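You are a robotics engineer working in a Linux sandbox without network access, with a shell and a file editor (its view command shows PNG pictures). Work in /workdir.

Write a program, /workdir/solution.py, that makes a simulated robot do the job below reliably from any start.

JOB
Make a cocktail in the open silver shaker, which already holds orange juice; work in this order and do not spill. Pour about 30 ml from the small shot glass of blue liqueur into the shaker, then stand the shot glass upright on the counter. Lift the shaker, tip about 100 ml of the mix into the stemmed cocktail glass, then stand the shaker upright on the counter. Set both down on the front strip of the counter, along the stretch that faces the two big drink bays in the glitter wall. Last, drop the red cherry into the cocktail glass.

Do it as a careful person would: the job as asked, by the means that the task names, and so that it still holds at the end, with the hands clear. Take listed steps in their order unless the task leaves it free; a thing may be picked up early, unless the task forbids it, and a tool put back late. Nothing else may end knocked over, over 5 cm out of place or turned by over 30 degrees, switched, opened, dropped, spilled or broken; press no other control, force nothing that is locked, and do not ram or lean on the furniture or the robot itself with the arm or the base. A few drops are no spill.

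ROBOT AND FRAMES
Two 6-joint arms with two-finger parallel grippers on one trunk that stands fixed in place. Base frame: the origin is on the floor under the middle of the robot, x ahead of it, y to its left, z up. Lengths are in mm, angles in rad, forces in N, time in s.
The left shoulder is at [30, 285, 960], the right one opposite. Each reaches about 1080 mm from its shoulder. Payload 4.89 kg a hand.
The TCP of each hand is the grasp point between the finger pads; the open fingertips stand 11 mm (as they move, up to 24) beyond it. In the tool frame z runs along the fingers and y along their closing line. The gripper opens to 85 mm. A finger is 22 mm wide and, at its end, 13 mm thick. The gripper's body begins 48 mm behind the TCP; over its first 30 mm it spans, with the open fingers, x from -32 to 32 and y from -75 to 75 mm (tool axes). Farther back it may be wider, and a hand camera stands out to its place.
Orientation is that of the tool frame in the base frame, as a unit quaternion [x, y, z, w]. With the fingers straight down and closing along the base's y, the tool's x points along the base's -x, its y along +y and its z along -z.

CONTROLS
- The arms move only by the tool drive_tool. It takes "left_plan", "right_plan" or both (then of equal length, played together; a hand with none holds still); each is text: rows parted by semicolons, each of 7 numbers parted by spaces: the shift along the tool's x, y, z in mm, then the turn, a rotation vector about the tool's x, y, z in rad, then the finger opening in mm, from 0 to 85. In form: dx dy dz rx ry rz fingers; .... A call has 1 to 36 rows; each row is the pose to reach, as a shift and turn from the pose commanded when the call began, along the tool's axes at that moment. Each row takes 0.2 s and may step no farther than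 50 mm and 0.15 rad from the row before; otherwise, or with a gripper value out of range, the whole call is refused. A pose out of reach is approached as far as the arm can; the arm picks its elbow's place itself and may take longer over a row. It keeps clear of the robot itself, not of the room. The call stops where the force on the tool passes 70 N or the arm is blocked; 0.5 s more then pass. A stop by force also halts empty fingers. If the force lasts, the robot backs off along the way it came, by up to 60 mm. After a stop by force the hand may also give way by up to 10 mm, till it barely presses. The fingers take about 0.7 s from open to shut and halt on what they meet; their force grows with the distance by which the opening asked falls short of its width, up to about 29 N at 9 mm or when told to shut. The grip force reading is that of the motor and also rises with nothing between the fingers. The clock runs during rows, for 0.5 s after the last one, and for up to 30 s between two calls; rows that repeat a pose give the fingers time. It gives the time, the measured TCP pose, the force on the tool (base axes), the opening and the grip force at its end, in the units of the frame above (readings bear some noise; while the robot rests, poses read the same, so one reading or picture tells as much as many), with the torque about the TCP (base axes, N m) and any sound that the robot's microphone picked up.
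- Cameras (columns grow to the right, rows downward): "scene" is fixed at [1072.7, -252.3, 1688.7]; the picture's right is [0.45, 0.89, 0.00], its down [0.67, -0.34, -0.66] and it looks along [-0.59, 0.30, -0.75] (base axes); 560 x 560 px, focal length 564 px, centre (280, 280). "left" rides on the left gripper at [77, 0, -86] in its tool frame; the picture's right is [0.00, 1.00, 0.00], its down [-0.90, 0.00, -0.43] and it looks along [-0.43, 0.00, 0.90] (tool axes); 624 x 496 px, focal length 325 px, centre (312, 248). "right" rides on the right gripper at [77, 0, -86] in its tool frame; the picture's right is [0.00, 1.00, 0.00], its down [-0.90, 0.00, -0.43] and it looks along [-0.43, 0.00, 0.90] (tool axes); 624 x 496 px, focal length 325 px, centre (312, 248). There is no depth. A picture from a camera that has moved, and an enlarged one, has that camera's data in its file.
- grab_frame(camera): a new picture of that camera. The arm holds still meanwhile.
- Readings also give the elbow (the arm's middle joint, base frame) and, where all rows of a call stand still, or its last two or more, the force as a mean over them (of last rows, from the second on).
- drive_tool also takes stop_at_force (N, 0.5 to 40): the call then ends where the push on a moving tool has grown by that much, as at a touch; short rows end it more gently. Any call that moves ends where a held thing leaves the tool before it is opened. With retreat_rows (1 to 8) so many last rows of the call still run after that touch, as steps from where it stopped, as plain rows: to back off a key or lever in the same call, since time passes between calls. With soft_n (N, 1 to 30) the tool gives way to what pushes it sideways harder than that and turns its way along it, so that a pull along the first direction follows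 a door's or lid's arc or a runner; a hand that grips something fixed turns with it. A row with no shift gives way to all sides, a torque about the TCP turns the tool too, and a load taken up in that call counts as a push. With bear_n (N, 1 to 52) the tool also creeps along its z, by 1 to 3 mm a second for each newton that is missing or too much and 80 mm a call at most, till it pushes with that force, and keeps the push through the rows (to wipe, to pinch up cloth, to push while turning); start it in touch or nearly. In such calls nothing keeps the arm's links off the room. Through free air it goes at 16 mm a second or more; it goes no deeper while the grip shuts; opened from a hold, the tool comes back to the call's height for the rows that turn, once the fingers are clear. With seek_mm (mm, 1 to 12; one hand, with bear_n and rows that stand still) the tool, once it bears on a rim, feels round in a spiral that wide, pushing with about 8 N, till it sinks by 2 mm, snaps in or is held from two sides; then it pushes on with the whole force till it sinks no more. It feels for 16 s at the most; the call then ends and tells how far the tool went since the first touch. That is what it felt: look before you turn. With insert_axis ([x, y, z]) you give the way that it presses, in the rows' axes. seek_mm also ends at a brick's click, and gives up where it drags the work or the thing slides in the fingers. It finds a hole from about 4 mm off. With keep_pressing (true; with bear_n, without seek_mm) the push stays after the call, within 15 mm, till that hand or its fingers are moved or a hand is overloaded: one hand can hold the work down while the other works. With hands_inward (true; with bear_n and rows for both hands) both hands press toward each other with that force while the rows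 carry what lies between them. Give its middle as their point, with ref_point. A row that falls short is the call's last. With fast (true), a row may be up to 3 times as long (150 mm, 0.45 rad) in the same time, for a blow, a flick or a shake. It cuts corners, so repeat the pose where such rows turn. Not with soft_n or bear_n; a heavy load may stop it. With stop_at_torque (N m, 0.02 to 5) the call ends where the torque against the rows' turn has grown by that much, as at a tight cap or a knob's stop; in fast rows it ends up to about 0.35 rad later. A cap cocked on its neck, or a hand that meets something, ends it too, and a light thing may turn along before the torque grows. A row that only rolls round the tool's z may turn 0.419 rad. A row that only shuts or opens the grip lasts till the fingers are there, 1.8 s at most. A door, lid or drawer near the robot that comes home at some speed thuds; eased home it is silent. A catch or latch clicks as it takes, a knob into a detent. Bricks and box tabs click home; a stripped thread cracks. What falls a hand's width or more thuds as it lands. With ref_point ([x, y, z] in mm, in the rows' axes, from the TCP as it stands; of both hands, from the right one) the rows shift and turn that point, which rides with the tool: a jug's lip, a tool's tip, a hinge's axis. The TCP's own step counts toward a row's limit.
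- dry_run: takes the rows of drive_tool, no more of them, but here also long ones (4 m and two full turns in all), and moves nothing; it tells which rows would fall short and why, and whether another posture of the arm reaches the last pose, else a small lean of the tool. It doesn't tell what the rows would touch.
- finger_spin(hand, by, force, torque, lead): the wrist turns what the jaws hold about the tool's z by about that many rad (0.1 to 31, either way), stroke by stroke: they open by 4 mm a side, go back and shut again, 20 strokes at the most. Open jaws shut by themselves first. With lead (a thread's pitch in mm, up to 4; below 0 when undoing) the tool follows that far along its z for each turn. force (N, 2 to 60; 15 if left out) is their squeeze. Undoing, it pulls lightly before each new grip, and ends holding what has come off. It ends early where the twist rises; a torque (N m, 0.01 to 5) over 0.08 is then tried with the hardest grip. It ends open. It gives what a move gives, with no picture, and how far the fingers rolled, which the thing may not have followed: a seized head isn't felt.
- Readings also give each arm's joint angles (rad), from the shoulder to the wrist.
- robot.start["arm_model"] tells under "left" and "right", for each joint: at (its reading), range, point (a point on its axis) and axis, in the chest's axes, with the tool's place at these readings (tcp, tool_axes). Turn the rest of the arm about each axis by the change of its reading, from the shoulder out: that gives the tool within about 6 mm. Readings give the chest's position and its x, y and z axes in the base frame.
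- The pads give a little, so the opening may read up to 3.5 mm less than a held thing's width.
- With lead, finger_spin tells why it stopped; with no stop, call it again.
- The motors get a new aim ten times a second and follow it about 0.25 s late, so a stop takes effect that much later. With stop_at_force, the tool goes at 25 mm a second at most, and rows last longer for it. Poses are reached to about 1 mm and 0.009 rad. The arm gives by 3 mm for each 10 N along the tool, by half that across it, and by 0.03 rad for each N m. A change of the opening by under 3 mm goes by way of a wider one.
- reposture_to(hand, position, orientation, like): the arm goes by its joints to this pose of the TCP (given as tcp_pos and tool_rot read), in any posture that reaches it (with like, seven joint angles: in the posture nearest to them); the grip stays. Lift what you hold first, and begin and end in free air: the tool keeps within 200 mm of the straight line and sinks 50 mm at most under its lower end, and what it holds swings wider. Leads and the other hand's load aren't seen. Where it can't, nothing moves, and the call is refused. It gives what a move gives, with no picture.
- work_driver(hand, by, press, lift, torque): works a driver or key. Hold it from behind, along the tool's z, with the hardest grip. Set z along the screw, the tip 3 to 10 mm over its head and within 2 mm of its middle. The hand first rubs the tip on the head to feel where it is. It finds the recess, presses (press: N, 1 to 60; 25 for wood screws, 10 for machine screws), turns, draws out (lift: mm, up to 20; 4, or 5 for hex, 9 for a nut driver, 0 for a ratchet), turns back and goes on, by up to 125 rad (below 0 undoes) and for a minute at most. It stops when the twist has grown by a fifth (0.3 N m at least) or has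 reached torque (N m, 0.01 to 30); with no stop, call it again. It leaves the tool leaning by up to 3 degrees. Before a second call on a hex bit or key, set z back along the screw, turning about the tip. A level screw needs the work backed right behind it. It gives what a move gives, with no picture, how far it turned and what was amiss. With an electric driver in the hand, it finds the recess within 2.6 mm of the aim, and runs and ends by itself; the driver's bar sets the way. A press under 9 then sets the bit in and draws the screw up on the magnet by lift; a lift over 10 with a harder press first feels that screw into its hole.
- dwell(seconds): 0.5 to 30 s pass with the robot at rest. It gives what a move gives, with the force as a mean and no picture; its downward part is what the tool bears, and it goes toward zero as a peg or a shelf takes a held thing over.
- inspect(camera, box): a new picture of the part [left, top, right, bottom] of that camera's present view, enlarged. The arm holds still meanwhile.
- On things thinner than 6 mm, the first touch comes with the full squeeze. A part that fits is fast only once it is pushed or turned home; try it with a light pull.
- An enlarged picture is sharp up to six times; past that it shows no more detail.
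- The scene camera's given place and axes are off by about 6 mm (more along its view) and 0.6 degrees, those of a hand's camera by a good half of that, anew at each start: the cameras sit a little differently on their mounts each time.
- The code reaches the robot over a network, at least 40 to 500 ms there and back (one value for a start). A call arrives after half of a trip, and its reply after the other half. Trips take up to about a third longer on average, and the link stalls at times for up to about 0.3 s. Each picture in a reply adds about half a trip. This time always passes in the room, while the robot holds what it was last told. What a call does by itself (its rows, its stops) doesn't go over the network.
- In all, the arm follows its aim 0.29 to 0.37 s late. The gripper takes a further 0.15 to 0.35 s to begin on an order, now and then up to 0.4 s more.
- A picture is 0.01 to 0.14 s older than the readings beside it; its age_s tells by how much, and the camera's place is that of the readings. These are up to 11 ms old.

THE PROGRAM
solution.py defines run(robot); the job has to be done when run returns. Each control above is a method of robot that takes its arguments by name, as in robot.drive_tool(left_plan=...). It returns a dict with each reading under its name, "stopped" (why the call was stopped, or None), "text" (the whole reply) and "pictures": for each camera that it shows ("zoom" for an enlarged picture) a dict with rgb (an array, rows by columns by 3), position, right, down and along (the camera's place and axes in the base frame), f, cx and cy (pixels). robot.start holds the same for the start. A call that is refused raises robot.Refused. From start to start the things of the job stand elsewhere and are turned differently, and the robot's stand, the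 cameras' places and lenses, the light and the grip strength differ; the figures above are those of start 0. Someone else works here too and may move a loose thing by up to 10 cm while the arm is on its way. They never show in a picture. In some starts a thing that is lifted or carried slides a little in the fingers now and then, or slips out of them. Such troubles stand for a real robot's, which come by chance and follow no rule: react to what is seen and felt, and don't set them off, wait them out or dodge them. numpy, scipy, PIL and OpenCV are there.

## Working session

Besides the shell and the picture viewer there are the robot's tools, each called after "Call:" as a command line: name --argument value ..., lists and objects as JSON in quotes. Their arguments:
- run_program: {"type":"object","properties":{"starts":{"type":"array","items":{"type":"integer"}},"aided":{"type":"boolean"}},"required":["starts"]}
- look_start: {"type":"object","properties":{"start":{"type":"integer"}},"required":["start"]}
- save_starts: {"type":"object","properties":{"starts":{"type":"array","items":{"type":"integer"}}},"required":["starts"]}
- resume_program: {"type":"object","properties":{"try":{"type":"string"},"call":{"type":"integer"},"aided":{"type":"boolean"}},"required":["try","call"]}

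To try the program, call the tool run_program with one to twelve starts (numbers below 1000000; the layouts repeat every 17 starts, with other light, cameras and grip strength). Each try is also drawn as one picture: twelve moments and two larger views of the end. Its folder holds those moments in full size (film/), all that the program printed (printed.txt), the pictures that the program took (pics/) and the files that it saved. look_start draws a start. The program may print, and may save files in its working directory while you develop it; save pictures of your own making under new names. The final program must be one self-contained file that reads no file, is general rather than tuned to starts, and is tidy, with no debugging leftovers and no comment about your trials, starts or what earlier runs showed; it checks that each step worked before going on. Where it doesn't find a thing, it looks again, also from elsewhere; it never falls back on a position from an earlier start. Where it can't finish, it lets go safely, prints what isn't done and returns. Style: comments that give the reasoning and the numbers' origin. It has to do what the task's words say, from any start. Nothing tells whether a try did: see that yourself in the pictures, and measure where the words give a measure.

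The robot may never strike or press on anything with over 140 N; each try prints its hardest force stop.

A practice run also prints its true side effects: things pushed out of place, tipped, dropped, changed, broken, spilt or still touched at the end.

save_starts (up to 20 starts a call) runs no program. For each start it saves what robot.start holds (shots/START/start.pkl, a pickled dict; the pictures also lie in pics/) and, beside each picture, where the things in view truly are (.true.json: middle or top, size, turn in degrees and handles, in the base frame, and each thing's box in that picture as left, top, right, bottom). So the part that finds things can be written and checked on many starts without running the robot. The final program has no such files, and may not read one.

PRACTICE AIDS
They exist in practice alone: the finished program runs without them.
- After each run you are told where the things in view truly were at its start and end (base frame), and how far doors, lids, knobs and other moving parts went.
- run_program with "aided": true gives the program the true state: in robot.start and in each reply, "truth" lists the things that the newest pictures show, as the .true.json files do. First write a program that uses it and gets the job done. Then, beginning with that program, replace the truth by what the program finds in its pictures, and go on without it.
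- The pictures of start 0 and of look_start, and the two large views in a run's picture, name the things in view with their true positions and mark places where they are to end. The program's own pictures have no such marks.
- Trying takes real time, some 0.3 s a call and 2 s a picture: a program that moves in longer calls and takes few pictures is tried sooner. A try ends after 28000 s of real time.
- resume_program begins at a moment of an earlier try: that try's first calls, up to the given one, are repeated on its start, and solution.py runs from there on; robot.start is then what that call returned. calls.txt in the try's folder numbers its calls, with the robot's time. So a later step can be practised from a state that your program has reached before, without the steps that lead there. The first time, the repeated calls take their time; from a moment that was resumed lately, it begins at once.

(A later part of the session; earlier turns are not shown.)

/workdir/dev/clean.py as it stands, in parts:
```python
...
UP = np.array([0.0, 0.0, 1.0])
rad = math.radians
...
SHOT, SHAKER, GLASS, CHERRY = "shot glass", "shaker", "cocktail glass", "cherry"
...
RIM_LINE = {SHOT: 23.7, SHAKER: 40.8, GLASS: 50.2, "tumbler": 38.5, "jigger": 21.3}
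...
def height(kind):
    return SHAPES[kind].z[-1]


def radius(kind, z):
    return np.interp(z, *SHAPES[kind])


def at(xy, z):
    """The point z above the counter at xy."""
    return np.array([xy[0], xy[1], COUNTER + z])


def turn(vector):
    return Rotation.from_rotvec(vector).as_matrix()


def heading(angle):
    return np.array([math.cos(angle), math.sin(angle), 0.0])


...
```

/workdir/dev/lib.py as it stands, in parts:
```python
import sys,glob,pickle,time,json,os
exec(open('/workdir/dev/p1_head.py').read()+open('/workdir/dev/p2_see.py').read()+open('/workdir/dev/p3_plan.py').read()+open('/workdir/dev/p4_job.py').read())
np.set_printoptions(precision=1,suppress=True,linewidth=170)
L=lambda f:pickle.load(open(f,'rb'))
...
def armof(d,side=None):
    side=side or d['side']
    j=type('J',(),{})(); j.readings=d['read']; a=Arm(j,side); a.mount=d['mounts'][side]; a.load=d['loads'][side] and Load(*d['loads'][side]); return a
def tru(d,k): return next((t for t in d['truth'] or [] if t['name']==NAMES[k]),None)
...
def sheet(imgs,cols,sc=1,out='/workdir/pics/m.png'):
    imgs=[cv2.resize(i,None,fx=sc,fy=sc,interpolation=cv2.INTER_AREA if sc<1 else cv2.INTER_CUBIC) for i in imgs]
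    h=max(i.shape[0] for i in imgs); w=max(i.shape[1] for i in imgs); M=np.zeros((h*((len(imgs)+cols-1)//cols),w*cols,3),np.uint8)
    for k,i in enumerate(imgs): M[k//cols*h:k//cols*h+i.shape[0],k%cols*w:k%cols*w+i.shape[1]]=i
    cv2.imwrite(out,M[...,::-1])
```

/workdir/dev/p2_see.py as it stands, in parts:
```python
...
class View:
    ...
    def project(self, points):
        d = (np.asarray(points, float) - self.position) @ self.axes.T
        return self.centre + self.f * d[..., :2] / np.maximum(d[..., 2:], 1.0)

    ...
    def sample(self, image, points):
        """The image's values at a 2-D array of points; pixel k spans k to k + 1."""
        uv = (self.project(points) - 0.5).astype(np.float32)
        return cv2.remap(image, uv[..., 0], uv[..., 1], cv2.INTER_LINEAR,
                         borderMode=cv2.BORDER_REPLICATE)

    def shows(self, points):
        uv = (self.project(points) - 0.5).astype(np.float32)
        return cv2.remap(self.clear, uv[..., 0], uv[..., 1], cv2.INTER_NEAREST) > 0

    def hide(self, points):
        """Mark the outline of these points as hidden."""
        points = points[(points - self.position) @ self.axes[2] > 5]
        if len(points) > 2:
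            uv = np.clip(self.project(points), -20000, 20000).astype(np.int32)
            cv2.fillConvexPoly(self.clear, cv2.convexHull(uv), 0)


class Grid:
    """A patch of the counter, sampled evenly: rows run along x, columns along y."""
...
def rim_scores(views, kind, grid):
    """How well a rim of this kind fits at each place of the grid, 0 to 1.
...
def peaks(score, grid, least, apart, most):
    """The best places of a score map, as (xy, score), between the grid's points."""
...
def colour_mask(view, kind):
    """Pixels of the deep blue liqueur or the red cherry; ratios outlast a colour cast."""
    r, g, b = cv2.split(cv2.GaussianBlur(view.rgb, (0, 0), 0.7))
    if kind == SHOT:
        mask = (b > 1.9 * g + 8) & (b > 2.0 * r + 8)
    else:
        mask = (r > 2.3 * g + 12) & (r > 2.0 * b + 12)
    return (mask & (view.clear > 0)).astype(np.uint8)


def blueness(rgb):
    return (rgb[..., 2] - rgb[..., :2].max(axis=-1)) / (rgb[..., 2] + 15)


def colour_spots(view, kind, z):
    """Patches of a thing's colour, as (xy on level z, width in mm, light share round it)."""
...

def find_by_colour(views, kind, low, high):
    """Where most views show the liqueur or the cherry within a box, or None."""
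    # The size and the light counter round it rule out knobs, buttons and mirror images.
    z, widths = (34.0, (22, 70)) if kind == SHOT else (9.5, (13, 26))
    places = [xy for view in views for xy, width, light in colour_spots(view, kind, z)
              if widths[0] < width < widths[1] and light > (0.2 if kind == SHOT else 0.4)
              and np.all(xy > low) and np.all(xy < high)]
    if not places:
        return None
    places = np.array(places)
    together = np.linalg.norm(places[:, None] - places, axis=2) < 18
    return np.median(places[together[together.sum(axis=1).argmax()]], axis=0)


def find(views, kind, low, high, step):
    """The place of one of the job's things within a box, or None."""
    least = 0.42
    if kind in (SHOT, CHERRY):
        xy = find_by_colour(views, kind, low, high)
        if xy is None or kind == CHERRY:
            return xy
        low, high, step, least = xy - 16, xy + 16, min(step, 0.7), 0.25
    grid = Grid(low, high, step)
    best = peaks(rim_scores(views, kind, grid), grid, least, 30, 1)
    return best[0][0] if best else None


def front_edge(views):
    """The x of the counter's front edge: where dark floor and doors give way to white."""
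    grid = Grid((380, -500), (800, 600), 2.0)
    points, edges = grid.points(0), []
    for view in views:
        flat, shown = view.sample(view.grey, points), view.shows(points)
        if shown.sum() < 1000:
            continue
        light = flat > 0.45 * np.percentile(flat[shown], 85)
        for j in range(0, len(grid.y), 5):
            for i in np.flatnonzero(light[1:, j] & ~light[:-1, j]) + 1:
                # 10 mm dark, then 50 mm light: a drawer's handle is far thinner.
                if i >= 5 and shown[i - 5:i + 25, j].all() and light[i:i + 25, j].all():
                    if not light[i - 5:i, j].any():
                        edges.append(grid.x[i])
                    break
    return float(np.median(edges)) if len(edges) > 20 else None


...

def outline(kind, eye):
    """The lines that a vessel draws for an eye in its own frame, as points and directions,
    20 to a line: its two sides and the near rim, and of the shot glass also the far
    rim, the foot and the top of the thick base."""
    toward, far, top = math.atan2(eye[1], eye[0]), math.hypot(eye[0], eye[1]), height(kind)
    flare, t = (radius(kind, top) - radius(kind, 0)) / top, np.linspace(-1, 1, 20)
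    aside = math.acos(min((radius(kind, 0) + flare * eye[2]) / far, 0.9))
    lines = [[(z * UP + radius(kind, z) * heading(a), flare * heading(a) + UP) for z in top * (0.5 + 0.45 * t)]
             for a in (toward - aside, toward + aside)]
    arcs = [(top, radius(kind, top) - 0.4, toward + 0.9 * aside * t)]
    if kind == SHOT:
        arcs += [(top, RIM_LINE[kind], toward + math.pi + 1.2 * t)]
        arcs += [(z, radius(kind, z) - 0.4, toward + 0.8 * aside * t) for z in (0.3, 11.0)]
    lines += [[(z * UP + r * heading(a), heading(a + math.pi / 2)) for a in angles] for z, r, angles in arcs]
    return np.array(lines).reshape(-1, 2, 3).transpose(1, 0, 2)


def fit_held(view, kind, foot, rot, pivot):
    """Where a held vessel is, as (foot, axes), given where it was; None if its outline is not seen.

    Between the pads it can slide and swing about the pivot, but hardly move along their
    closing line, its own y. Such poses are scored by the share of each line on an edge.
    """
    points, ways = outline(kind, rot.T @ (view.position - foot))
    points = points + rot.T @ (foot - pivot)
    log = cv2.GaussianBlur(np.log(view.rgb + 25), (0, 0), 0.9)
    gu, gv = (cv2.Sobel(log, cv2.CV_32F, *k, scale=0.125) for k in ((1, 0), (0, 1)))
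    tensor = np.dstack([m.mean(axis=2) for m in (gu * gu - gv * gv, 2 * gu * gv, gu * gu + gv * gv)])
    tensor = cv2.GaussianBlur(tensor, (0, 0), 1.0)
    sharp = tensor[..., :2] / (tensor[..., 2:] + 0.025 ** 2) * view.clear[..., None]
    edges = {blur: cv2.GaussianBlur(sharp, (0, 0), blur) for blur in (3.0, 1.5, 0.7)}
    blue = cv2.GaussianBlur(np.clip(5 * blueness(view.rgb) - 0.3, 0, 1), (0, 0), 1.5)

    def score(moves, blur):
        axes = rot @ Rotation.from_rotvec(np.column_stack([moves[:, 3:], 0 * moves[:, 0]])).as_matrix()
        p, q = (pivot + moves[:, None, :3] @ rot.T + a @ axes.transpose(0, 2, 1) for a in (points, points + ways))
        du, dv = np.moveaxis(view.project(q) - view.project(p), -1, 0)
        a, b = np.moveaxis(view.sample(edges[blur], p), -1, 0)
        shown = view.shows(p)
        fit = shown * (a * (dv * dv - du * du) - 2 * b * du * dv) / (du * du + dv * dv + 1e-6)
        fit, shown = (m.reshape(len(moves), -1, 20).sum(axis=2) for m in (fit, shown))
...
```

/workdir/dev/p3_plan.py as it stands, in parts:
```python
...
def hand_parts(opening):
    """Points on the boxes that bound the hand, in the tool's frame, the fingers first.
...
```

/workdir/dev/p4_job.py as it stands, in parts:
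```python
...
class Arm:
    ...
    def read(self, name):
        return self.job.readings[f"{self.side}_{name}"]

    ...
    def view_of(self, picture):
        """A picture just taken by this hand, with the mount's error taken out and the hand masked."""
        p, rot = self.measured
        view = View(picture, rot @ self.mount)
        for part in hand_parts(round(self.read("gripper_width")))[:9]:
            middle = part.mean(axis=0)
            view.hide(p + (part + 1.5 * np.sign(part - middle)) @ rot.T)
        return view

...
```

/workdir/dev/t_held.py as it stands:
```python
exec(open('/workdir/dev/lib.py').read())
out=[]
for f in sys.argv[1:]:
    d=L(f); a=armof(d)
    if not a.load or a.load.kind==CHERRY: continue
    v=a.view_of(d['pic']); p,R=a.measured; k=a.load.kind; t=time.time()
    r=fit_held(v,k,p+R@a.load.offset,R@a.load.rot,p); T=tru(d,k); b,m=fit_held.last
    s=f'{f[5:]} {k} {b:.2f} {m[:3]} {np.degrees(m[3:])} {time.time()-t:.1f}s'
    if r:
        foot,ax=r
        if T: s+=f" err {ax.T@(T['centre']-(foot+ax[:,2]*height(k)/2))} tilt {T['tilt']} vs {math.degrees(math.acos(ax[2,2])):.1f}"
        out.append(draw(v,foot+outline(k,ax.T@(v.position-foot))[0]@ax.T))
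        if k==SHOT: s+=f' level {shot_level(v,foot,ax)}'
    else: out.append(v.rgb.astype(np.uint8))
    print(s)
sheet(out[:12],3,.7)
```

View /workdir/pics/m.png

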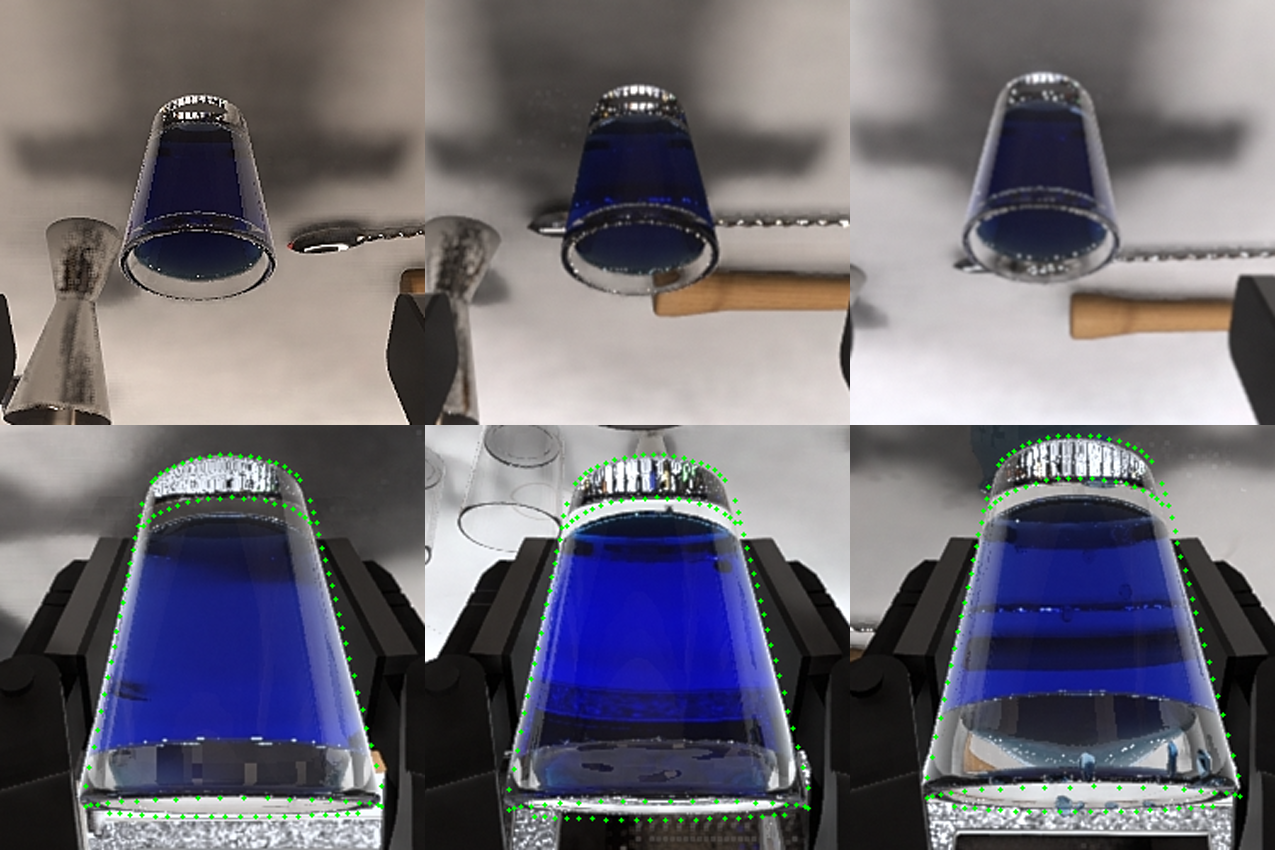

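```bash
cd /workdir && python - <<'E'
s=open('dev/p2_see.py').read()
a=s.index('def outline(kind, eye)')
s=s[:a].rstrip()+'''


def outline(kind, eye):
    """The lines that a vessel draws for an eye in its own frame, as points and directions,
    20 to a line: its two sides and the near rim, and of the shot glass also the far
    rim and the foot."""
    toward, far, top = math.atan2(eye[1], eye[0]), math.hypot(eye[0], eye[1]), height(kind)
    flare, t = (radius(kind, top) - radius(kind, 0)) / top, np.linspace(-1, 1, 20)
    aside = math.acos(min((radius(kind, 0) + flare * eye[2]) / far, 0.9))
    lines = [[(z * UP + (radius(kind, z) - 0.3) * heading(a), flare * heading(a) + UP) for z in top * (0.5 + 0.45 * t)]
             for a in (toward - aside, toward + aside)]
    arcs = [(top - 0.3, radius(kind, top) - 0.4, toward + 0.9 * aside * t)]
    if kind == SHOT:
        arcs += [(top - 0.3, RIM_LINE[kind], toward + math.pi + 1.2 * t),
                 (0.6, radius(kind, 0) - 0.4, toward + 0.8 * aside * t)]
    lines += [[(z * UP + r * heading(a), heading(a + math.pi / 2)) for a in angles] for z, r, angles in arcs]
    return np.array(lines).reshape(-1, 2, 3).transpose(1, 0, 2)


def lattice(*lines):
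    return np.stack(np.meshgrid(*lines), axis=-1).reshape(-1, len(lines))


class OutlineFit:
    """Scores poses of a vessel near a given one by how its outline lies on a picture's edges.

    A move from the given pose is a shift along the vessel's x, y and z, and a turn
    about its x and y round a pivot.
    """

    def __init__(self, view, kind, foot, rot, pivot):
        self.view, self.kind, self.foot, self.rot, self.pivot = view, kind, foot, rot, pivot
        points, self.ways = outline(kind, rot.T @ (view.position - foot))
        self.points = points + rot.T @ (foot - pivot)
        log = cv2.GaussianBlur(np.log(view.rgb + 25), (0, 0), 0.9)
        gu, gv = (cv2.Sobel(log, cv2.CV_32F, *k, scale=0.125) for k in ((1, 0), (0, 1)))
        tensor = np.dstack([m.mean(axis=2) for m in (gu * gu - gv * gv, 2 * gu * gv, gu * gu + gv * gv)])
        tensor = cv2.GaussianBlur(tensor, (0, 0), 1.0)
        sharp = tensor[..., :2] / (tensor[..., 2:] + 0.025 ** 2) * view.clear[..., None]
        self.edges = {blur: cv2.GaussianBlur(sharp, (0, 0), blur) for blur in (3.0, 1.5, 0.7)}
        self.blue = cv2.GaussianBlur(np.clip(5 * blueness(view.rgb) - 0.3, 0, 1), (0, 0), 1.5)

    def score(self, moves, blur):
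        """0 to 1 for each move; it is high only if every line fits."""
        view = self.view
        axes = self.rot @ Rotation.from_rotvec(np.column_stack([moves[:, 3:], 0 * moves[:, 0]])).as_matrix()
        p, q = (self.pivot + moves[:, None, :3] @ self.rot.T + a @ axes.transpose(0, 2, 1)
                for a in (self.points, self.points + self.ways))
        du, dv = np.moveaxis(view.project(q) - view.project(p), -1, 0)
        a, b = np.moveaxis(view.sample(self.edges[blur], p), -1, 0)
        shown = view.shows(p)
        fit = shown * (a * (dv * dv - du * du) - 2 * b * du * dv) / (du * du + dv * dv + 1e-6)
        fit, shown = (m.reshape(len(moves), -1, 20).sum(axis=2) for m in (fit, shown))
        each = (fit + 0.1) / (shown + 1)
        if self.kind == SHOT:  # the glass is full of arcs, but the blue begins 14 mm over its foot
            above, below = (view.sample(self.blue, p[:, -20:] + z * axes[:, None, :, 2]) for z in (20, 8))
            each = np.column_stack([each, (above - below).mean(axis=1)])
        self.each = each
        return np.exp(np.log(np.maximum(each, 0) + 0.1).mean(axis=1)) - 0.1

    def climb(self, move, steps):
        """(score, move) at the top next to a move, going by shrinking shares of these steps."""
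        near = lattice(*[(0, -step, step) if step else (0,) for step in steps])
        for size, blur in ((0.7, 3.0), (0.7, 1.5), (0.5, 1.5), (0.5, 1.5), (0.25, 0.7), (0.25, 0.7)):
            scores = self.score(move + size * near, blur)
            move = move + size * near[scores.argmax()]
        return float(scores.max()), move

    def pose(self, move):
        axes = self.rot @ turn(np.append(move[3:], 0))
        return self.pivot + self.rot @ move[:3] + axes @ self.rot.T @ (self.foot - self.pivot), axes


def fit_standing(view, kind, xy):
    """(score, xy) of a vessel that stands within 18 mm of xy."""
    fit, line = OutlineFit(view, kind, at(xy, 0), np.eye(3), at(xy, 0)), np.arange(-18.0, 19.0, 1.5)
    moves = lattice(line, line, [0], [0], [0])
    score, move = fit.climb(moves[fit.score(moves, 1.5).argmax()], (1, 1, 0, 0, 0))
    return score, xy + move[:2]


def fit_held(view, kind, foot, rot, pivot):
    """Where a held vessel is now, as (foot, axes), given where it was; None if it is not seen.

    Between the pads it can slide and swing about the pivot, but hardly move along their
    closing line, its own y. Staying, sliding and swinging are tried in turn, and each
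    must fit clearly better than the simpler ones to be believed.
    """
    fit = OutlineFit(view, kind, foot, rot, pivot)
    lean, found = rad(3.5) * np.arange(-2, 3), []
    found.append(fit.climb(np.zeros(5), (1.5, 0.6, 1.0, rad(1), 0)))
    for swings in ([0.0], rad(4) * np.arange(-7, 8)):
        tops = []
        for low in range(-36, 12, 6):
            moves = lattice(np.arange(-9, 10, 3), [0], (low, low + 2, low + 4), lean, swings)
            steps = (3, 1, 2, rad(3.5), rad(4) * (len(swings) > 1))
            tops.append(fit.climb(moves[fit.score(moves, 3.0).argmax()], steps))
        found.append(max(tops, key=lambda top: top[0]))
    score, move = max(((score - 0.1 * k, move) for k, (score, move) in enumerate(found)), key=lambda f: f[0])
    fit_held.last = score, move, found
    return fit.pose(move) if score > 0.25 else None

'''
s=s.replace('''        mask = (b > 1.9 * g + 8) & (b > 2.0 * r + 8)
''','''        mask = b > 1.3 * np.maximum(r, g) + 4  # in the hand's shadow it is a dull navy
''')
s=s.replace('''        low, high, step, least = xy - 16, xy + 16, min(step, 0.7), 0.25
''','''        if len(views) == 1:
            score, xy = fit_standing(views[0], kind, xy)
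            return xy if score > 0.3 else None
        low, high, step, least = xy - 16, xy + 16, min(step, 0.7), 0.25
''')
open('dev/p2_see.py','w').write(s)
s=open('dev/t_held.py').read()
s=s.replace("b,m=fit_held.last","b,m,fo=fit_held.last").replace("{b:.2f} {m[:3]}","{[round(x[0],2) for x in fo]} {m[:3]}").replace("f'{f[5:]} {k} ","f'{f[5:-4]} ")
s=s.replace("    v=a.view_of(d['pic']); p,R","    if os.environ.get('G'): a.load=G.setdefault(os.path.dirname(f),a.load)\n    v=a.view_of(d['pic']); p,R").replace("out=[]","out=[];G={}")
open('dev/t_held.py','w').write(s)
E
G=1 python dev/t_held.py runs/009_start0/v0{16,18}.pkl runs/010_start0/v{015,017,018,020,022,039,041,058,060,061,063,065,138,140}.pkl $(grep HELD runs/010_start4/log.txt | awk '{printf "runs/010_start4/v%03d.pkl\n",$1}')
cat > dev/t_spot.py <<'E'
exec(open('/workdir/dev/lib.py').read())
for r in sys.argv[1:]:
  n=0
  for f in sorted(glob.glob(f'runs/{r}/v*.pkl')):
    d=L(f)
    if d['who'][-2:]!=['take','look'] or d['loads'][d['side']] or not tru(d,SHOT): continue
    v=armof(d).view_of(d['pic']); xy=np.array(tru(d,SHOT)['centre'][:2]); e=find([v],SHOT,xy-130,xy+130,1.)
    print(f[5:],None if e is None else e-xy,round(fit_standing(v,SHOT,xy)[0],2),[(s[0]-xy,round(s[1]),round(s[2],2)) for s in colour_spots(v,SHOT,34) if np.linalg.norm(s[0]-xy)<100]); n+=1
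    if n>2: break
E
python dev/t_spot.py 010_start{0,2,4,6}
```

```text
009_start0/v016 [0.2, 0.72, 0.73] [  0.8  -2.1 -30.5] [-7.  0.] 0.6s err [-0.9 -0.5  0.7] tilt 7 vs 7.1 level 53.75
009_start0/v018 [0.23, 0.76, 0.76] [  1.5  -2.9 -30. ] [-4.4  0. ] 0.6s err [-1.7  0.3  0.7] tilt 6 vs 4.2 level 52.0
010_start0/v015 [0.47, 0.47, 0.47] [ 4.3  0.4 -0.8] [-1.  0.] 0.7s err [-1.3  0.3  0.8] tilt 0 vs 1.0 level 53.25
010_start0/v017 [0.41, 0.42, 0.43] [ 4.3  0.8 -0.8] [-1.9  0. ] 0.6s err [-2.  -1.   0.8] tilt 0 vs 2.0 level 53.25
010_start0/v018 [0.41, 0.42, 0.43] [ 4.3  0.7 -0.8] [-1.9  0. ] 0.6s err [-2.  -1.   0.8] tilt 0 vs 2.0 level 53.0
010_start0/v020 [0.35, 0.37, 0.46] [ 4.   0.3 -1. ] [-1.2  0. ] 0.7s err [-1.8 -0.1  1.2] tilt 1 vs 1.2 level 51.0
010_start0/v022 [0.37, 0.43, 0.51] [ 4.   0.3 -0.8] [-1.2  0. ] 0.6s err [-1.4 -0.1  1.2] tilt 23 vs 22.8 level 60.0
010_start0/v039 [0.43, 0.51, 0.54] [ 2.2 -0.4 -1.5] [-0.5  0. ] 0.6s err [-2.1  0.1  1.6] tilt 0 vs 0.4 level 49.0
010_start0/v041 [0.38, 0.52, 0.52] [ 14.7  -0.9 -11.8] [2.4 0. ] 0.6s err [-15.2   1.3  11.6] tilt 0 vs 2.4 level 58.5
010_start0/v058 [0.45, 0.51, 0.55] [ 0.8  0.  -2.4] [0.2 0. ] 0.6s err [-3.3  0.1  1.6] tilt 0 vs 0.3 level 49.25
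010_start0/v060 [0.39, 0.49, 0.52] [ 1.5 -0.7 -2.9] [1.4 0. ] 0.6s err [-3.7  1.   2. ] tilt 0 vs 1.5 level 49.5
010_start0/v061 [0.4, 0.52, 0.52] [ 14.7   0.  -15.4] [-2.4  0. ] 0.6s err [-16.9  -0.2  14.5] tilt 0 vs 2.5 level 59.0
010_start0/v063 [0.44, 0.45, 0.53] [ 4.3  0.1 -2.9] [-1.  0.] 0.6s err [-5.4 -0.5  2. ] tilt 20 vs 24.8 level 41.5
010_start0/v065 [0.43, 0.44, 0.47] [ 3.6  0.4 -2.2] [-1.9  0. ] 0.6s err [-4.8 -0.3  1.5] tilt 27 vs 31.6 level 56.75
010_start0/v138 [0.44, 0.44, 0.52] [1.  0.3 0.4] [0.2 0. ] 0.6s err [-2.4 -0.1  0.9] tilt 0 vs 0.2 level 47.75
010_start0/v140 [0.39, 0.47, 0.49] [ 4.  -0.3 -1.9] [0.9 0. ] 0.6s err [-5.5  0.6  3.3] tilt 0 vs 0.8 level 49.5
010_start4/v199 [0.39, 0.41, 0.41] [ 4.3 -0.8  2.4] [1. 0.] 0.6s err [ 1.8  0.3 -2.2] tilt 0 vs 1.0 level 51.5
010_start4/v201 [0.3, 0.44, 0.43] [15.6  1.2 -5.8] [-1.8  0. ] 0.6s err [-9.2 -1.2  5.8] tilt 0 vs 1.8 level 58.0
010_start4/v202 [0.25, 0.43, 0.42] [15.4  1.2 -5.9] [-1.8  0. ] 0.7s err [-9.  -1.1  5.9] tilt 0 vs 1.8 level 57.75
010_start4/v204 [0.27, 0.41, 0.4] [13.2 -0.6 -3.2] [2.3 0. ] 0.6s err [-7.5  0.3  3.6] tilt 10 vs 10.3 level 52.75
010_start4/v209 [0.14, 0.23, 0.33] [2.8 1.1 2.2] [0.9 0. ] 0.7s
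010_start4/v211 [0.15, 0.23, 0.31] [-0.5  1.7  2.6] [2.6 0. ] 0.6s
```

```bash
cd /workdir && sed -i "s/d\['who'\]\[-2:\]!=\['take','look'\]/[w for w in d['who'] if w!='new'][-2:]!=['take','look']/" dev/t_spot.py && python dev/t_spot.py 010_start{0,2,4,6}; cat > /tmp/t.py <<'E'
exec(open('/workdir/dev/lib.py').read())
out=[]
for f in ['0/v015','0/v020','0/v041','0/v061','4/v199','4/v201']:
    d=L(f'runs/010_start{f}.pkl'); a=armof(d); v=a.view_of(d['pic']); p,R=a.measured; T=tru(d,SHOT)
    az=math.atan2(R[1,2],R[0,2]); ax=turn(az*UP); foot=T['centre']-30*ax[:,2]
    F=OutlineFit(v,SHOT,foot,ax,p); s,m=F.climb(np.zeros(5),(.5,.6,.5,.01,0)); F.score(m[None],.7); print(f,round(s,2),m[:3],(F.each*100).round())
    img=v.rgb.astype(np.uint8).copy(); img[v.clear==0]+=np.array([40,0,0],np.uint8)
    img=cv2.resize(img[220:470,190:440],None,fx=2,fy=2,interpolation=cv2.INTER_CUBIC)
    foot,ax=F.pose(m)
    for u in v.project(foot+outline(SHOT,ax.T@(v.position-foot))[0]@ax.T): cv2.circle(img,(int((u[0]-190)*2),int((u[1]-220)*2)),1,(0,255,0),-1)
    out.append(img)
sheet(out,3,.9)
E
python /tmp/t.py
```

```text
010_start0/v012.pkl [ 1.  -0.1] 0.71 [(array([ 3. , -1.6]), 47, 0.8), (array([-85.5, -21.3]), 2, 0.0), (array([-87.5, -18.8]), 1, 0.0)]
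010_start0/v028.pkl [2.7 0.5] 0.58 [(array([23.6,  5.3]), 26, 0.68), (array([-17.5,  -3.1]), 36, 0.66)]
010_start0/v036.pkl [ 2.2 -0. ] 0.57 [(array([-9. , -1.3]), 46, 0.73)]
010_start2/v012.pkl [ 1.3 -0.8] 0.63 [(array([ 4.5, -2. ]), 43, 0.83)]
010_start2/v020.pkl [ 0.3 -0.6] 0.61 [(array([ 4.3, -1.6]), 44, 0.84)]
010_start2/v028.pkl [ 0.4 -0.3] 0.59 [(array([ 4.4, -2. ]), 44, 0.84)]
010_start4/v012.pkl None 0.69 [(array([33.5,  1.8]), 26, 0.56), (array([-5. , -0.4]), 42, 0.68)]
010_start4/v020.pkl None 0.73 [(array([33.8,  2.5]), 26, 0.57), (array([-5.2, -0.3]), 42, 0.67)]
010_start4/v028.pkl None 0.7 [(array([33.1,  2.3]), 25, 0.56), (array([-5.9, -0.6]), 41, 0.63)]
010_start6/v012.pkl None 0.72 [(array([32.1, -1.7]), 27, 0.74), (array([-7.8, -0.1]), 33, 0.64)]
010_start6/v020.pkl [1.8 0.4] 0.72 [(array([ 4.2, -0.4]), 44, 0.76)]
010_start6/v028.pkl None 0.72 [(array([31.7, -2. ]), 27, 0.75), (array([-8.,  0.]), 34, 0.57)]
0/v015 0.47 [ 1.4 -0.6 -1.2] [[83. 86. 10. 10. 88. 89.]]
0/v020 0.35 [ 1.4 -0.3 -1.2] [[49. 63. 10. 10. 35. 94.]]
0/v041 0.37 [ 1.4 -0.3  0.2] [[39. 43. 10. 10. 79. 98.]]
0/v061 0.36 [ 1.4 -0.9 -0.8] [[25. 53. 10. 10. 89. 96.]]
4/v199 0.4 [ 1.2 -0.1  0.1] [[ 56.  53.  10.  10.  79. 100.]]
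4/v201 0.38 [1.4 0.  0.2] [[ 58.  42.  10.  10.  71. 100.]]
```

View /workdir/pics/m.png

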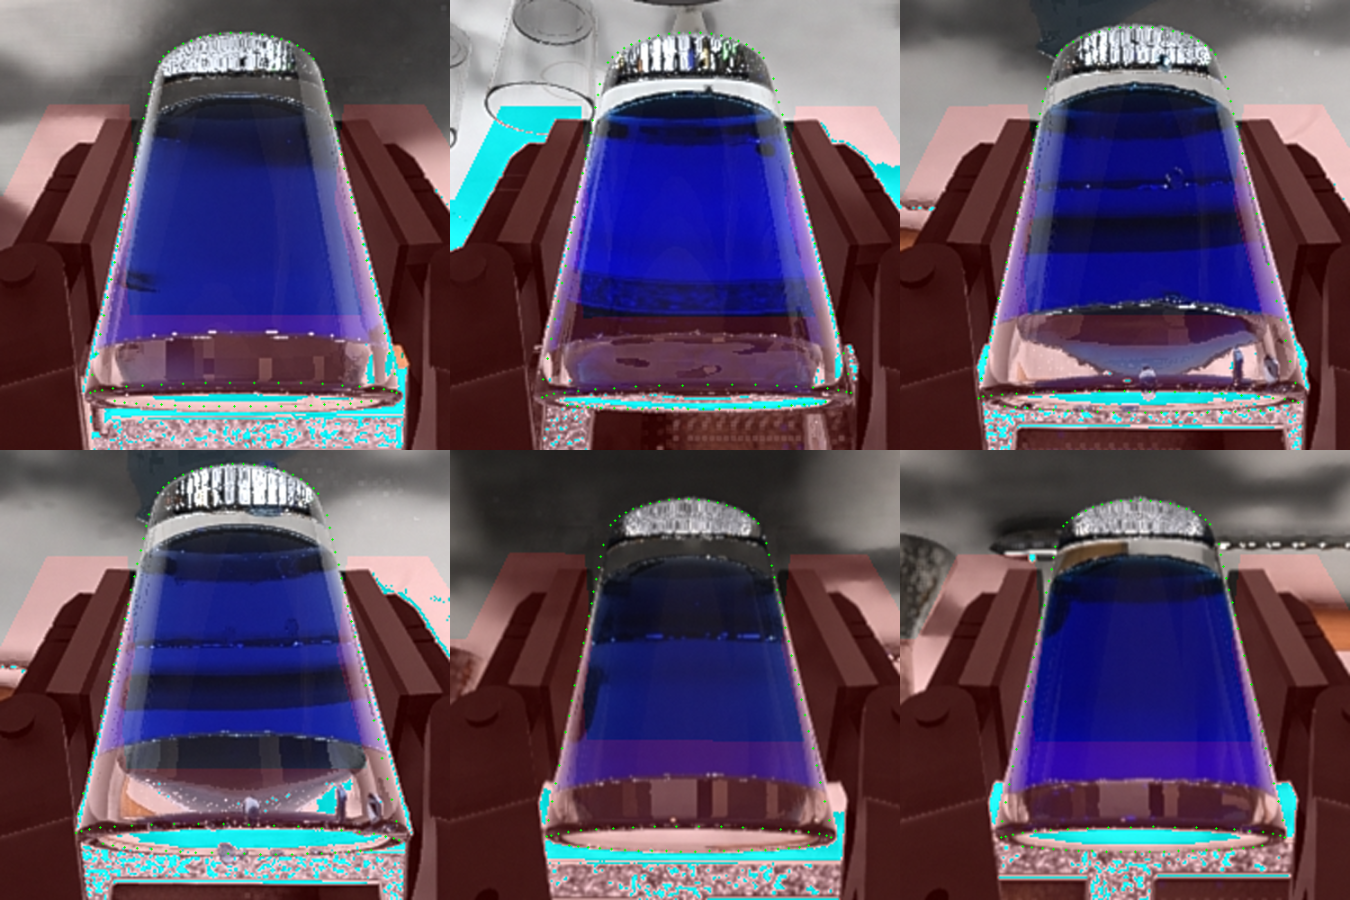

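```bash
cd /workdir && python - <<'E'
s=open('dev/p2_see.py').read()
s=s.replace("(tensor[..., 2:] + 0.025 ** 2) * view.clear[..., None]","(tensor[..., 2:] + 0.025 ** 2)")
s=s.replace('''        shown = view.shows(p)
        fit = shown *''','''        shown = np.all((view.project(p) > 0) & (view.project(p) < view.grey.shape[::-1]), axis=-1)
        fit = shown *''')
a=s.index('def find_by_colour'); b=s.index('def front_edge')
s=s[:a]+'''def colour_places(views, kind, low, high):
    """Where the views show the liqueur or the cherry within a box; what most of them show comes first."""
    # The size and the light counter round it rule out knobs, buttons and mirror images.
    z, widths = (30.0, (20, 70)) if kind == SHOT else (9.5, (13, 26))
    places = np.array([xy for view in views for xy, width, light in colour_spots(view, kind, z)
                       if widths[0] < width < widths[1] and light > (0.2 if kind == SHOT else 0.4)
                       and np.all(xy > low) and np.all(xy < high)]).reshape(-1, 2)
    found = []
    while len(places):
        together = np.linalg.norm(places[:, None] - places, axis=2) < 18
        group = together[together.sum(axis=1).argmax()]
        found.append(np.median(places[group], axis=0))
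        places = places[~group]
    return found


def find(views, kind, low, high, step):
    """The place of one of the job's things within a box, or None."""
    if kind == CHERRY:
        return next(iter(colour_places(views, kind, low, high)), None)
    if kind != SHOT:
        found = peaks(rim_scores(views, kind, Grid(low, high, step)), Grid(low, high, step), 0.42, 30, 1)
    elif len(views) == 1:
        found = [fit_standing(views[0], kind, xy) for xy in colour_places(views, kind, low, high)]
    else:
        grids = [Grid(xy - 18, xy + 18, 0.7) for xy in colour_places(views, kind, low, high)]
        found = [peak for grid in grids for peak in peaks(rim_scores(views, kind, grid), grid, 0.3, 30, 1)]
    xy, score = max(found, key=lambda peak: peak[1], default=(None, 0.0))
    return xy if score > 0.35 else None


'''+s[b:]
s=s.replace('''    """(score, xy) of a vessel''','''    """(xy, score) of a vessel''').replace("    return score, xy + move[:2]","    return xy + move[:2], score")
open('dev/p2_see.py','w').write(s)
s=open('dev/p4_job.py').read()
s=s.replace('''        for part in hand_parts(round(self.read("gripper_width")))[:9]:
            middle = part.mean(axis=0)
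            view.hide(p + (part + 1.5 * np.sign(part - middle)) @ rot.T)
''','''        for part in hand_parts(round(self.read("gripper_width")))[:8]:
            view.hide(p + (part + 1.5 * np.sign(part - part.mean(axis=0))) @ rot.T)
        view.hide(p + lattice((-32, 16), (-42, 42), (-80, -48)) @ rot.T)  # the palm is chamfered
''')
open('dev/p4_job.py','w').write(s)
E
sed -i 's/fit_standing(v,SHOT,xy)\[0\],2),.*); n+=1/fit_standing(v,SHOT,xy)[1],2),end="; "); n+=1/' dev/t_spot.py
G=1 python dev/t_held.py runs/009_start0/v0{16,18}.pkl runs/010_start0/v{015,017,020,022,039,041,058,060,061,063,065,138,140}.pkl $(grep HELD runs/010_start4/log.txt | awk '{printf "runs/010_start4/v%03d.pkl\n",$1}');  python dev/t_spot.py 010_start{0,2,4,6}; grep -A12 -m1 "^199" runs/010_start4/log.txt | cut -c1-200; grep -E "tip|shot_ml|HELD" runs/010_start4/log.txt | tail -7 | cut -c1-200
```

```text
009_start0/v016 [0.26, 0.72, 0.72] [  0.8  -2.1 -30.5] [-7.  0.] 0.7s err [-0.9 -0.5  0.7] tilt 7 vs 7.1 level 53.75
009_start0/v018 [0.2, 0.76, 0.76] [  0.8  -2.6 -30. ] [-6.1  0. ] 0.7s err [-1.   0.2  0.7] tilt 6 vs 6.0 level 52.5
010_start0/v015 [0.83, 0.82, 0.87] [2.8 0.  0. ] [0.5 0. ] 0.7s err [ 0.2  0.7 -0. ] tilt 0 vs 0.4 level 52.75
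010_start0/v017 [0.77, 0.77, 0.82] [ 4.3  0.  -1.4] [0.2 0. ] 0.7s err [-2.  -0.4  1.5] tilt 0 vs 0.2 level 54.0
010_start0/v020 [0.71, 0.71, 0.72] [ 4.  -0.4 -1.2] [0.7 0. ] 0.7s err [-1.8  0.6  1.4] tilt 1 vs 0.7 level 51.25
010_start0/v022 [0.73, 0.73, 0.76] [ 3.2 -0.1 -0.2] [0.7 0. ] 0.7s err [-0.6  0.3  0.7] tilt 23 vs 22.8 level 59.5
010_start0/v039 [0.78, 0.78, 0.79] [ 0.3 -0.6  0. ] [-0.2  0. ] 0.7s err [-0.3  0.3  0.1] tilt 0 vs 0.2 level 47.75
010_start0/v041 [0.79, 0.79, 0.8] [ 2.5  0.4 -1.6] [-0.2  0. ] 0.7s err [-3.  -0.5  1.4] tilt 0 vs 0.3 level 50.5
010_start0/v058 [0.8, 0.8, 0.8] [-1.1 -0.1 -0.9] [0.5 0. ] 0.7s err [-1.5  0.2  0.1] tilt 0 vs 0.5 level 48.0
010_start0/v060 [0.76, 0.77, 0.8] [ 0.8  0.  -2.9] [0.5 0. ] 0.7s err [-3.   0.3  2. ] tilt 0 vs 0.5 level 49.5
010_start0/v061 [0.77, 0.77, 0.8] [ 0.5 -0.1 -2.9] [0.5 0. ] 0.7s err [-2.6  0.4  2. ] tilt 0 vs 0.5 level 49.5
010_start0/v063 [0.63, 0.69, 0.79] [ 3.2 -0.3 -2.4] [0.1 0. ] 0.7s err [-4.3 -0.1  1.5] tilt 20 vs 24.8 level 41.25
010_start0/v065 [0.6, 0.65, 0.75] [ 0.  -0.1  0.7] [-1.4  0. ] 0.7s err [-1.2  0.4 -1.3] tilt 27 vs 31.5 level 58.5
010_start0/v138 [0.79, 0.78, 0.79] [ 1.8  0.3 -0.2] [0.2 0. ] 0.7s err [-3.2 -0.1  1.6] tilt 0 vs 0.2 level 48.25
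010_start0/v140 [0.8, 0.8, 0.82] [ 2.2  0.1 -0.9] [0.2 0. ] 0.7s err [-3.7  0.2  2.3] tilt 0 vs 0.2 level 49.0
010_start4/v199 [0.74, 0.81, 0.84] [ 4.3 -0.6  2.4] [0.2 0. ] 0.7s err [ 1.8  0.1 -2.2] tilt 0 vs 0.2 level 51.25
010_start4/v201 [0.55, 0.77, 0.81] [ 8.2  0.  -0.4] [-0.9  0. ] 0.7s err [-1.8  0.2  0.4] tilt 0 vs 0.9 level 53.75
010_start4/v202 [0.55, 0.77, 0.81] [ 9.   0.  -0.9] [0. 0.] 0.7s err [-2.6  0.1  0.9] tilt 0 vs 0.0 level 54.0
010_start4/v204 [0.59, 0.79, 0.8] [ 8.2 -0.2  0.5] [0. 0.] 0.7s err [-2.5 -0.1 -0. ] tilt 10 vs 10.1 level 59.0
010_start4/v209 [0.16, 0.5, 0.56] [ 8.2 -0.4 10. ] [0.9 0. ] 0.7s err [-14.3  -0.7  -4.8] tilt 58 vs 10.1 level 22.5
010_start4/v211 [0.15, 0.46, 0.63] [ 3.3 -1.2  2.8] [-1.6 27.8] 0.7s err [-7.9  0.6 -2. ] tilt 58 vs 37.9 level 14.0
010_start0/v012.pkl [ 1.2 -0.1] 0.71; 010_start0/v028.pkl [0.5 0.5] 0.58; 010_start0/v036.pkl [ 1.9 -0.1] 0.57; 010_start2/v012.pkl [ 1.2 -0.7] 0.63; 010_start2/v020.pkl [ 0.4 -0.6] 0.61; 010_start2/v028.pkl [ 0.5 -0.3] 0.59; 010_start4/v012.pkl [0.2 0.2] 0.69; 010_start4/v020.pkl [0.2 0.3] 0.73; 010_start4/v028.pkl [ 0.5 -0. ] 0.7; 010_start6/v012.pkl [1.4 0.6] 0.72; 010_start6/v020.pkl [1.8 0.5] 0.72; 010_start6/v028.pkl [0.8 0.7] 0.72; 199 232.5 [455] grab_ l take/new/look [786.0, 313.0, 853.0] 46.6    HELD shot glass err [6.2, -0.5, 0.2] tilt 0 vs 0
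   # look ('shot glass', np.float64(0.36), [0.0, 0.0, 10.5], [0.0, -10.0], 'drift', np.float64(12.4)) cpu 0.8
200 235.1 [464] drive l take/straight/travel/follow [786.0, 313.0, 894.0] 46.6   
201 235.1 [466] grab_ l take/new/look [786.0, 313.0, 894.0] 46.6    HELD shot glass err [4.0, 0.1, -11.4] tilt 0 vs 10
   # look ('shot glass', np.float64(0.4), [0.8, 0.0, -1.0], [0.0, -3.2], 'drift', np.float64(12.4)) cpu 0.9
202 235.1 [471] grab_ l pour_shot/new/shot_ml/new/look [786.0, 313.0, 894.0] 46.6    HELD shot glass err [4.0, 0.1, -11.4] tilt 0 vs 10
   # look ('shot glass', np.float64(0.4), [0.0, 0.2, 0.5], [0.0, -3.8], 'drift', np.float64(12.4)) cpu 0.7
   # shot_ml 42.3 cpu 0.7
   # plan_pour ([5.0, 0.0], 0.0) cpu 0.5
203 242.1 [496] drive l pour_shot/over_shaker/go/travel/follow [632.0, 181.0, 1070.0] 46.6   
204 242.1 [498] grab_ l pour_shot/over_shaker/new/look [632.0, 181.0, 1070.0] 46.6    HELD shot glass err [3.4, -0.4, -10.8] tilt 10 vs 0
   # look ('shot glass', np.float64(0.38), [2.1, 0.0, -0.9], [0.0, 0.0], 'drift', np.float64(12.4)) cpu 0.9
   # spot ('shaker', 0.5, [644.8, 181.7], 'err', [-0.2, -0.3]) cpu 0.0
206 252.9 [571] drive l pour_shot/new/tip/follow [613.0, 178.0, 1018.0] 46.6   
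   # tip [0.0, 61.9] cpu 0.0
207 257.9 [588] drive l pour_shot/new/tip/follow [632.0, 180.0, 1013.0] 44.9   
   # tip [61.9, 0.0] cpu 0.0
209 259.4 [598] grab_ l pour_shot/new/shot_ml/new/look [634.0, 180.0, 1051.0] 44.9    HELD shot glass err [-7.4, -1.0, -4.1] tilt 58 vs 0
   # shot_ml 16.0 cpu 0.7
211 265.4 [620] grab_ l stand/new/look [720.0, 400.0, 887.0] 44.9    HELD shot glass err [-7.4, -0.7, -4.2] tilt 58 vs 0
```

```bash
cd /workdir && ls runs/010_start4/film; python - <<'E'
exec(open('/workdir/dev/lib.py').read())
out=[L(f'runs/010_start4/v{n}.pkl')['pic']['rgb'] for n in (199,204,209)]
for n in (199,201,204,209,211):
    d=L(f'runs/010_start4/v{n}.pkl'); print(tru(d,SHOT),tru(d,SHAKER) and tru(d,SHAKER)['centre'],d['read']['left_gripper_force'],d['read']['left_ft_force'],d['read']['left_moment'])
sheet(out,3,.7)
E
```

```text
00_0s.png
01_21s.png
02_39s.png
03_64s.png
04_82s.png
05_101s.png
06_119s.png
07_146s.png
08_173s.png
09_219s.png
10_259s.png
11_301s.png
{'name': 'shot glass', 'centre': [792.0, 313.0, 850.0], 'size': [50.0, 49.0, 60.0], 'yaw': 24.0, 'tilt': 0, 'foot_top_z': [820.0, 880.0]} [645.0, 182.0, 903.0] 36.6 [-0.9, -1.1, -0.1] [-0.03, 0.01, 0.03]
{'name': 'shot glass', 'centre': [792.0, 313.0, 891.0], 'size': [50.0, 49.0, 60.0], 'yaw': 24.0, 'tilt': 0, 'foot_top_z': [861.0, 922.0]} [645.0, 182.0, 903.0] 36.3 [1.0, 0.8, -1.1] [0.01, -0.01, -0.02]
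{'name': 'shot glass', 'centre': [637.0, 181.0, 1067.0], 'size': [50.0, 49.0, 60.0], 'yaw': 27.0, 'tilt': 10, 'foot_top_z': [1032.0, 1102.0]} [645.0, 182.0, 903.0] 36.7 [-0.6, 0.1, -1.0] [-0.01, 0.01, -0.01]
{'name': 'shot glass', 'centre': [628.0, 179.0, 1054.0], 'size': [50.0, 49.0, 60.0], 'yaw': 47.0, 'tilt': 58, 'foot_top_z': [1011.0, 1098.0]} [645.0, 182.0, 903.0] 32.0 [0.0, 0.0, -1.0] [0.01, 0.01, 0.04]
{'name': 'shot glass', 'centre': [715.0, 399.0, 890.0], 'size': [50.0, 49.0, 60.0], 'yaw': 47.0, 'tilt': 58, 'foot_top_z': [847.0, 934.0]} [645.0, 182.0, 903.0] 31.4 [0.8, -0.1, -0.9] [-0.02, 0.01, 0.02]
```

View /workdir/pics/m.png

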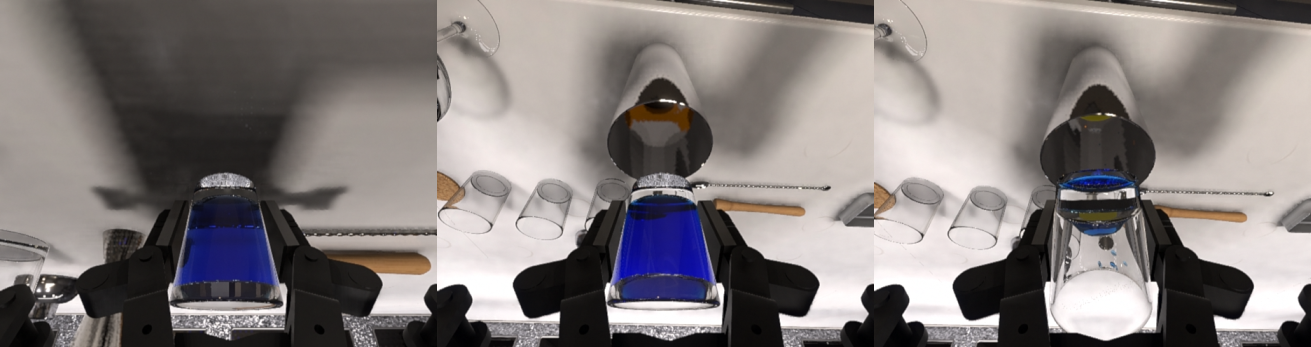

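```bash
cd /workdir && cat > /tmp/t.py <<'E'
exec(open('/workdir/dev/lib.py').read())
src=open('dev/p2_see.py').read(); src=src[src.index('def outline'):src.index('def lattice')]
data=[]
for f in ['010_start0/v015','010_start0/v017','010_start0/v039','010_start0/v041','010_start0/v058','010_start0/v060','010_start0/v138','010_start0/v140','010_start4/v199','010_start4/v201']:
    d=L(f'runs/{f}.pkl'); a=armof(d); v=a.view_of(d['pic']); p,R=a.measured; T=tru(d,SHOT)
    data.append((v,p,turn(math.atan2(R[1,2],R[0,2])*UP),np.array(T['centre'])))
for ins,rim,fz in [(.3,.4,.6),(.7,.7,.6),(.7,.7,1.2),(1.,1.,1.2),(.5,.8,1.5)]:
    exec(src.replace("radius(kind, z) - 0.3",f"radius(kind, z) - {ins}").replace("top) - 0.4",f"top) - {rim}").replace("(0.6, radius(kind, 0) - 0.4",f"({fz}, radius(kind, 0) - {ins+.2}"))
    E=[]
    for v,p,ax,c in data:
        F=OutlineFit(v,SHOT,c-30*UP,ax,p); s,m=F.climb(np.zeros(5),(1.5,.6,1,rad(1),0)); s2,m2=F.climb(m,(1.5,.6,1,rad(1),rad(4))); E.append([100*s,*m[:3],100*s2,math.degrees(m2[4])])
    print(ins,rim,fz,np.mean(E,0),np.std(E,0))
E
python /tmp/t.py
```

```text
0.3 0.4 0.6 [79.   1.8 -0.1 -0.9 81.7  3.1] [1.8 1.3 0.3 0.9 2.2 2. ]
0.7 0.7 0.6 [79.1  1.1  0.  -0.8 81.8  3. ] [1.8 1.3 0.4 0.9 2.  1.7]
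0.7 0.7 1.2 [78.9  0.6 -0.  -1.  81.3  2.7] [1.9 1.1 0.4 0.9 2.1 2.2]
1.0 1.0 1.2 [79.  -0.1 -0.  -0.8 81.9  2.8] [2.  1.3 0.4 0.9 2.  1.7]
0.5 0.8 1.5 [78.9  0.5 -0.1 -0.8 81.7  3.3] [2.  1.2 0.3 0.9 2.3 1.5]
```

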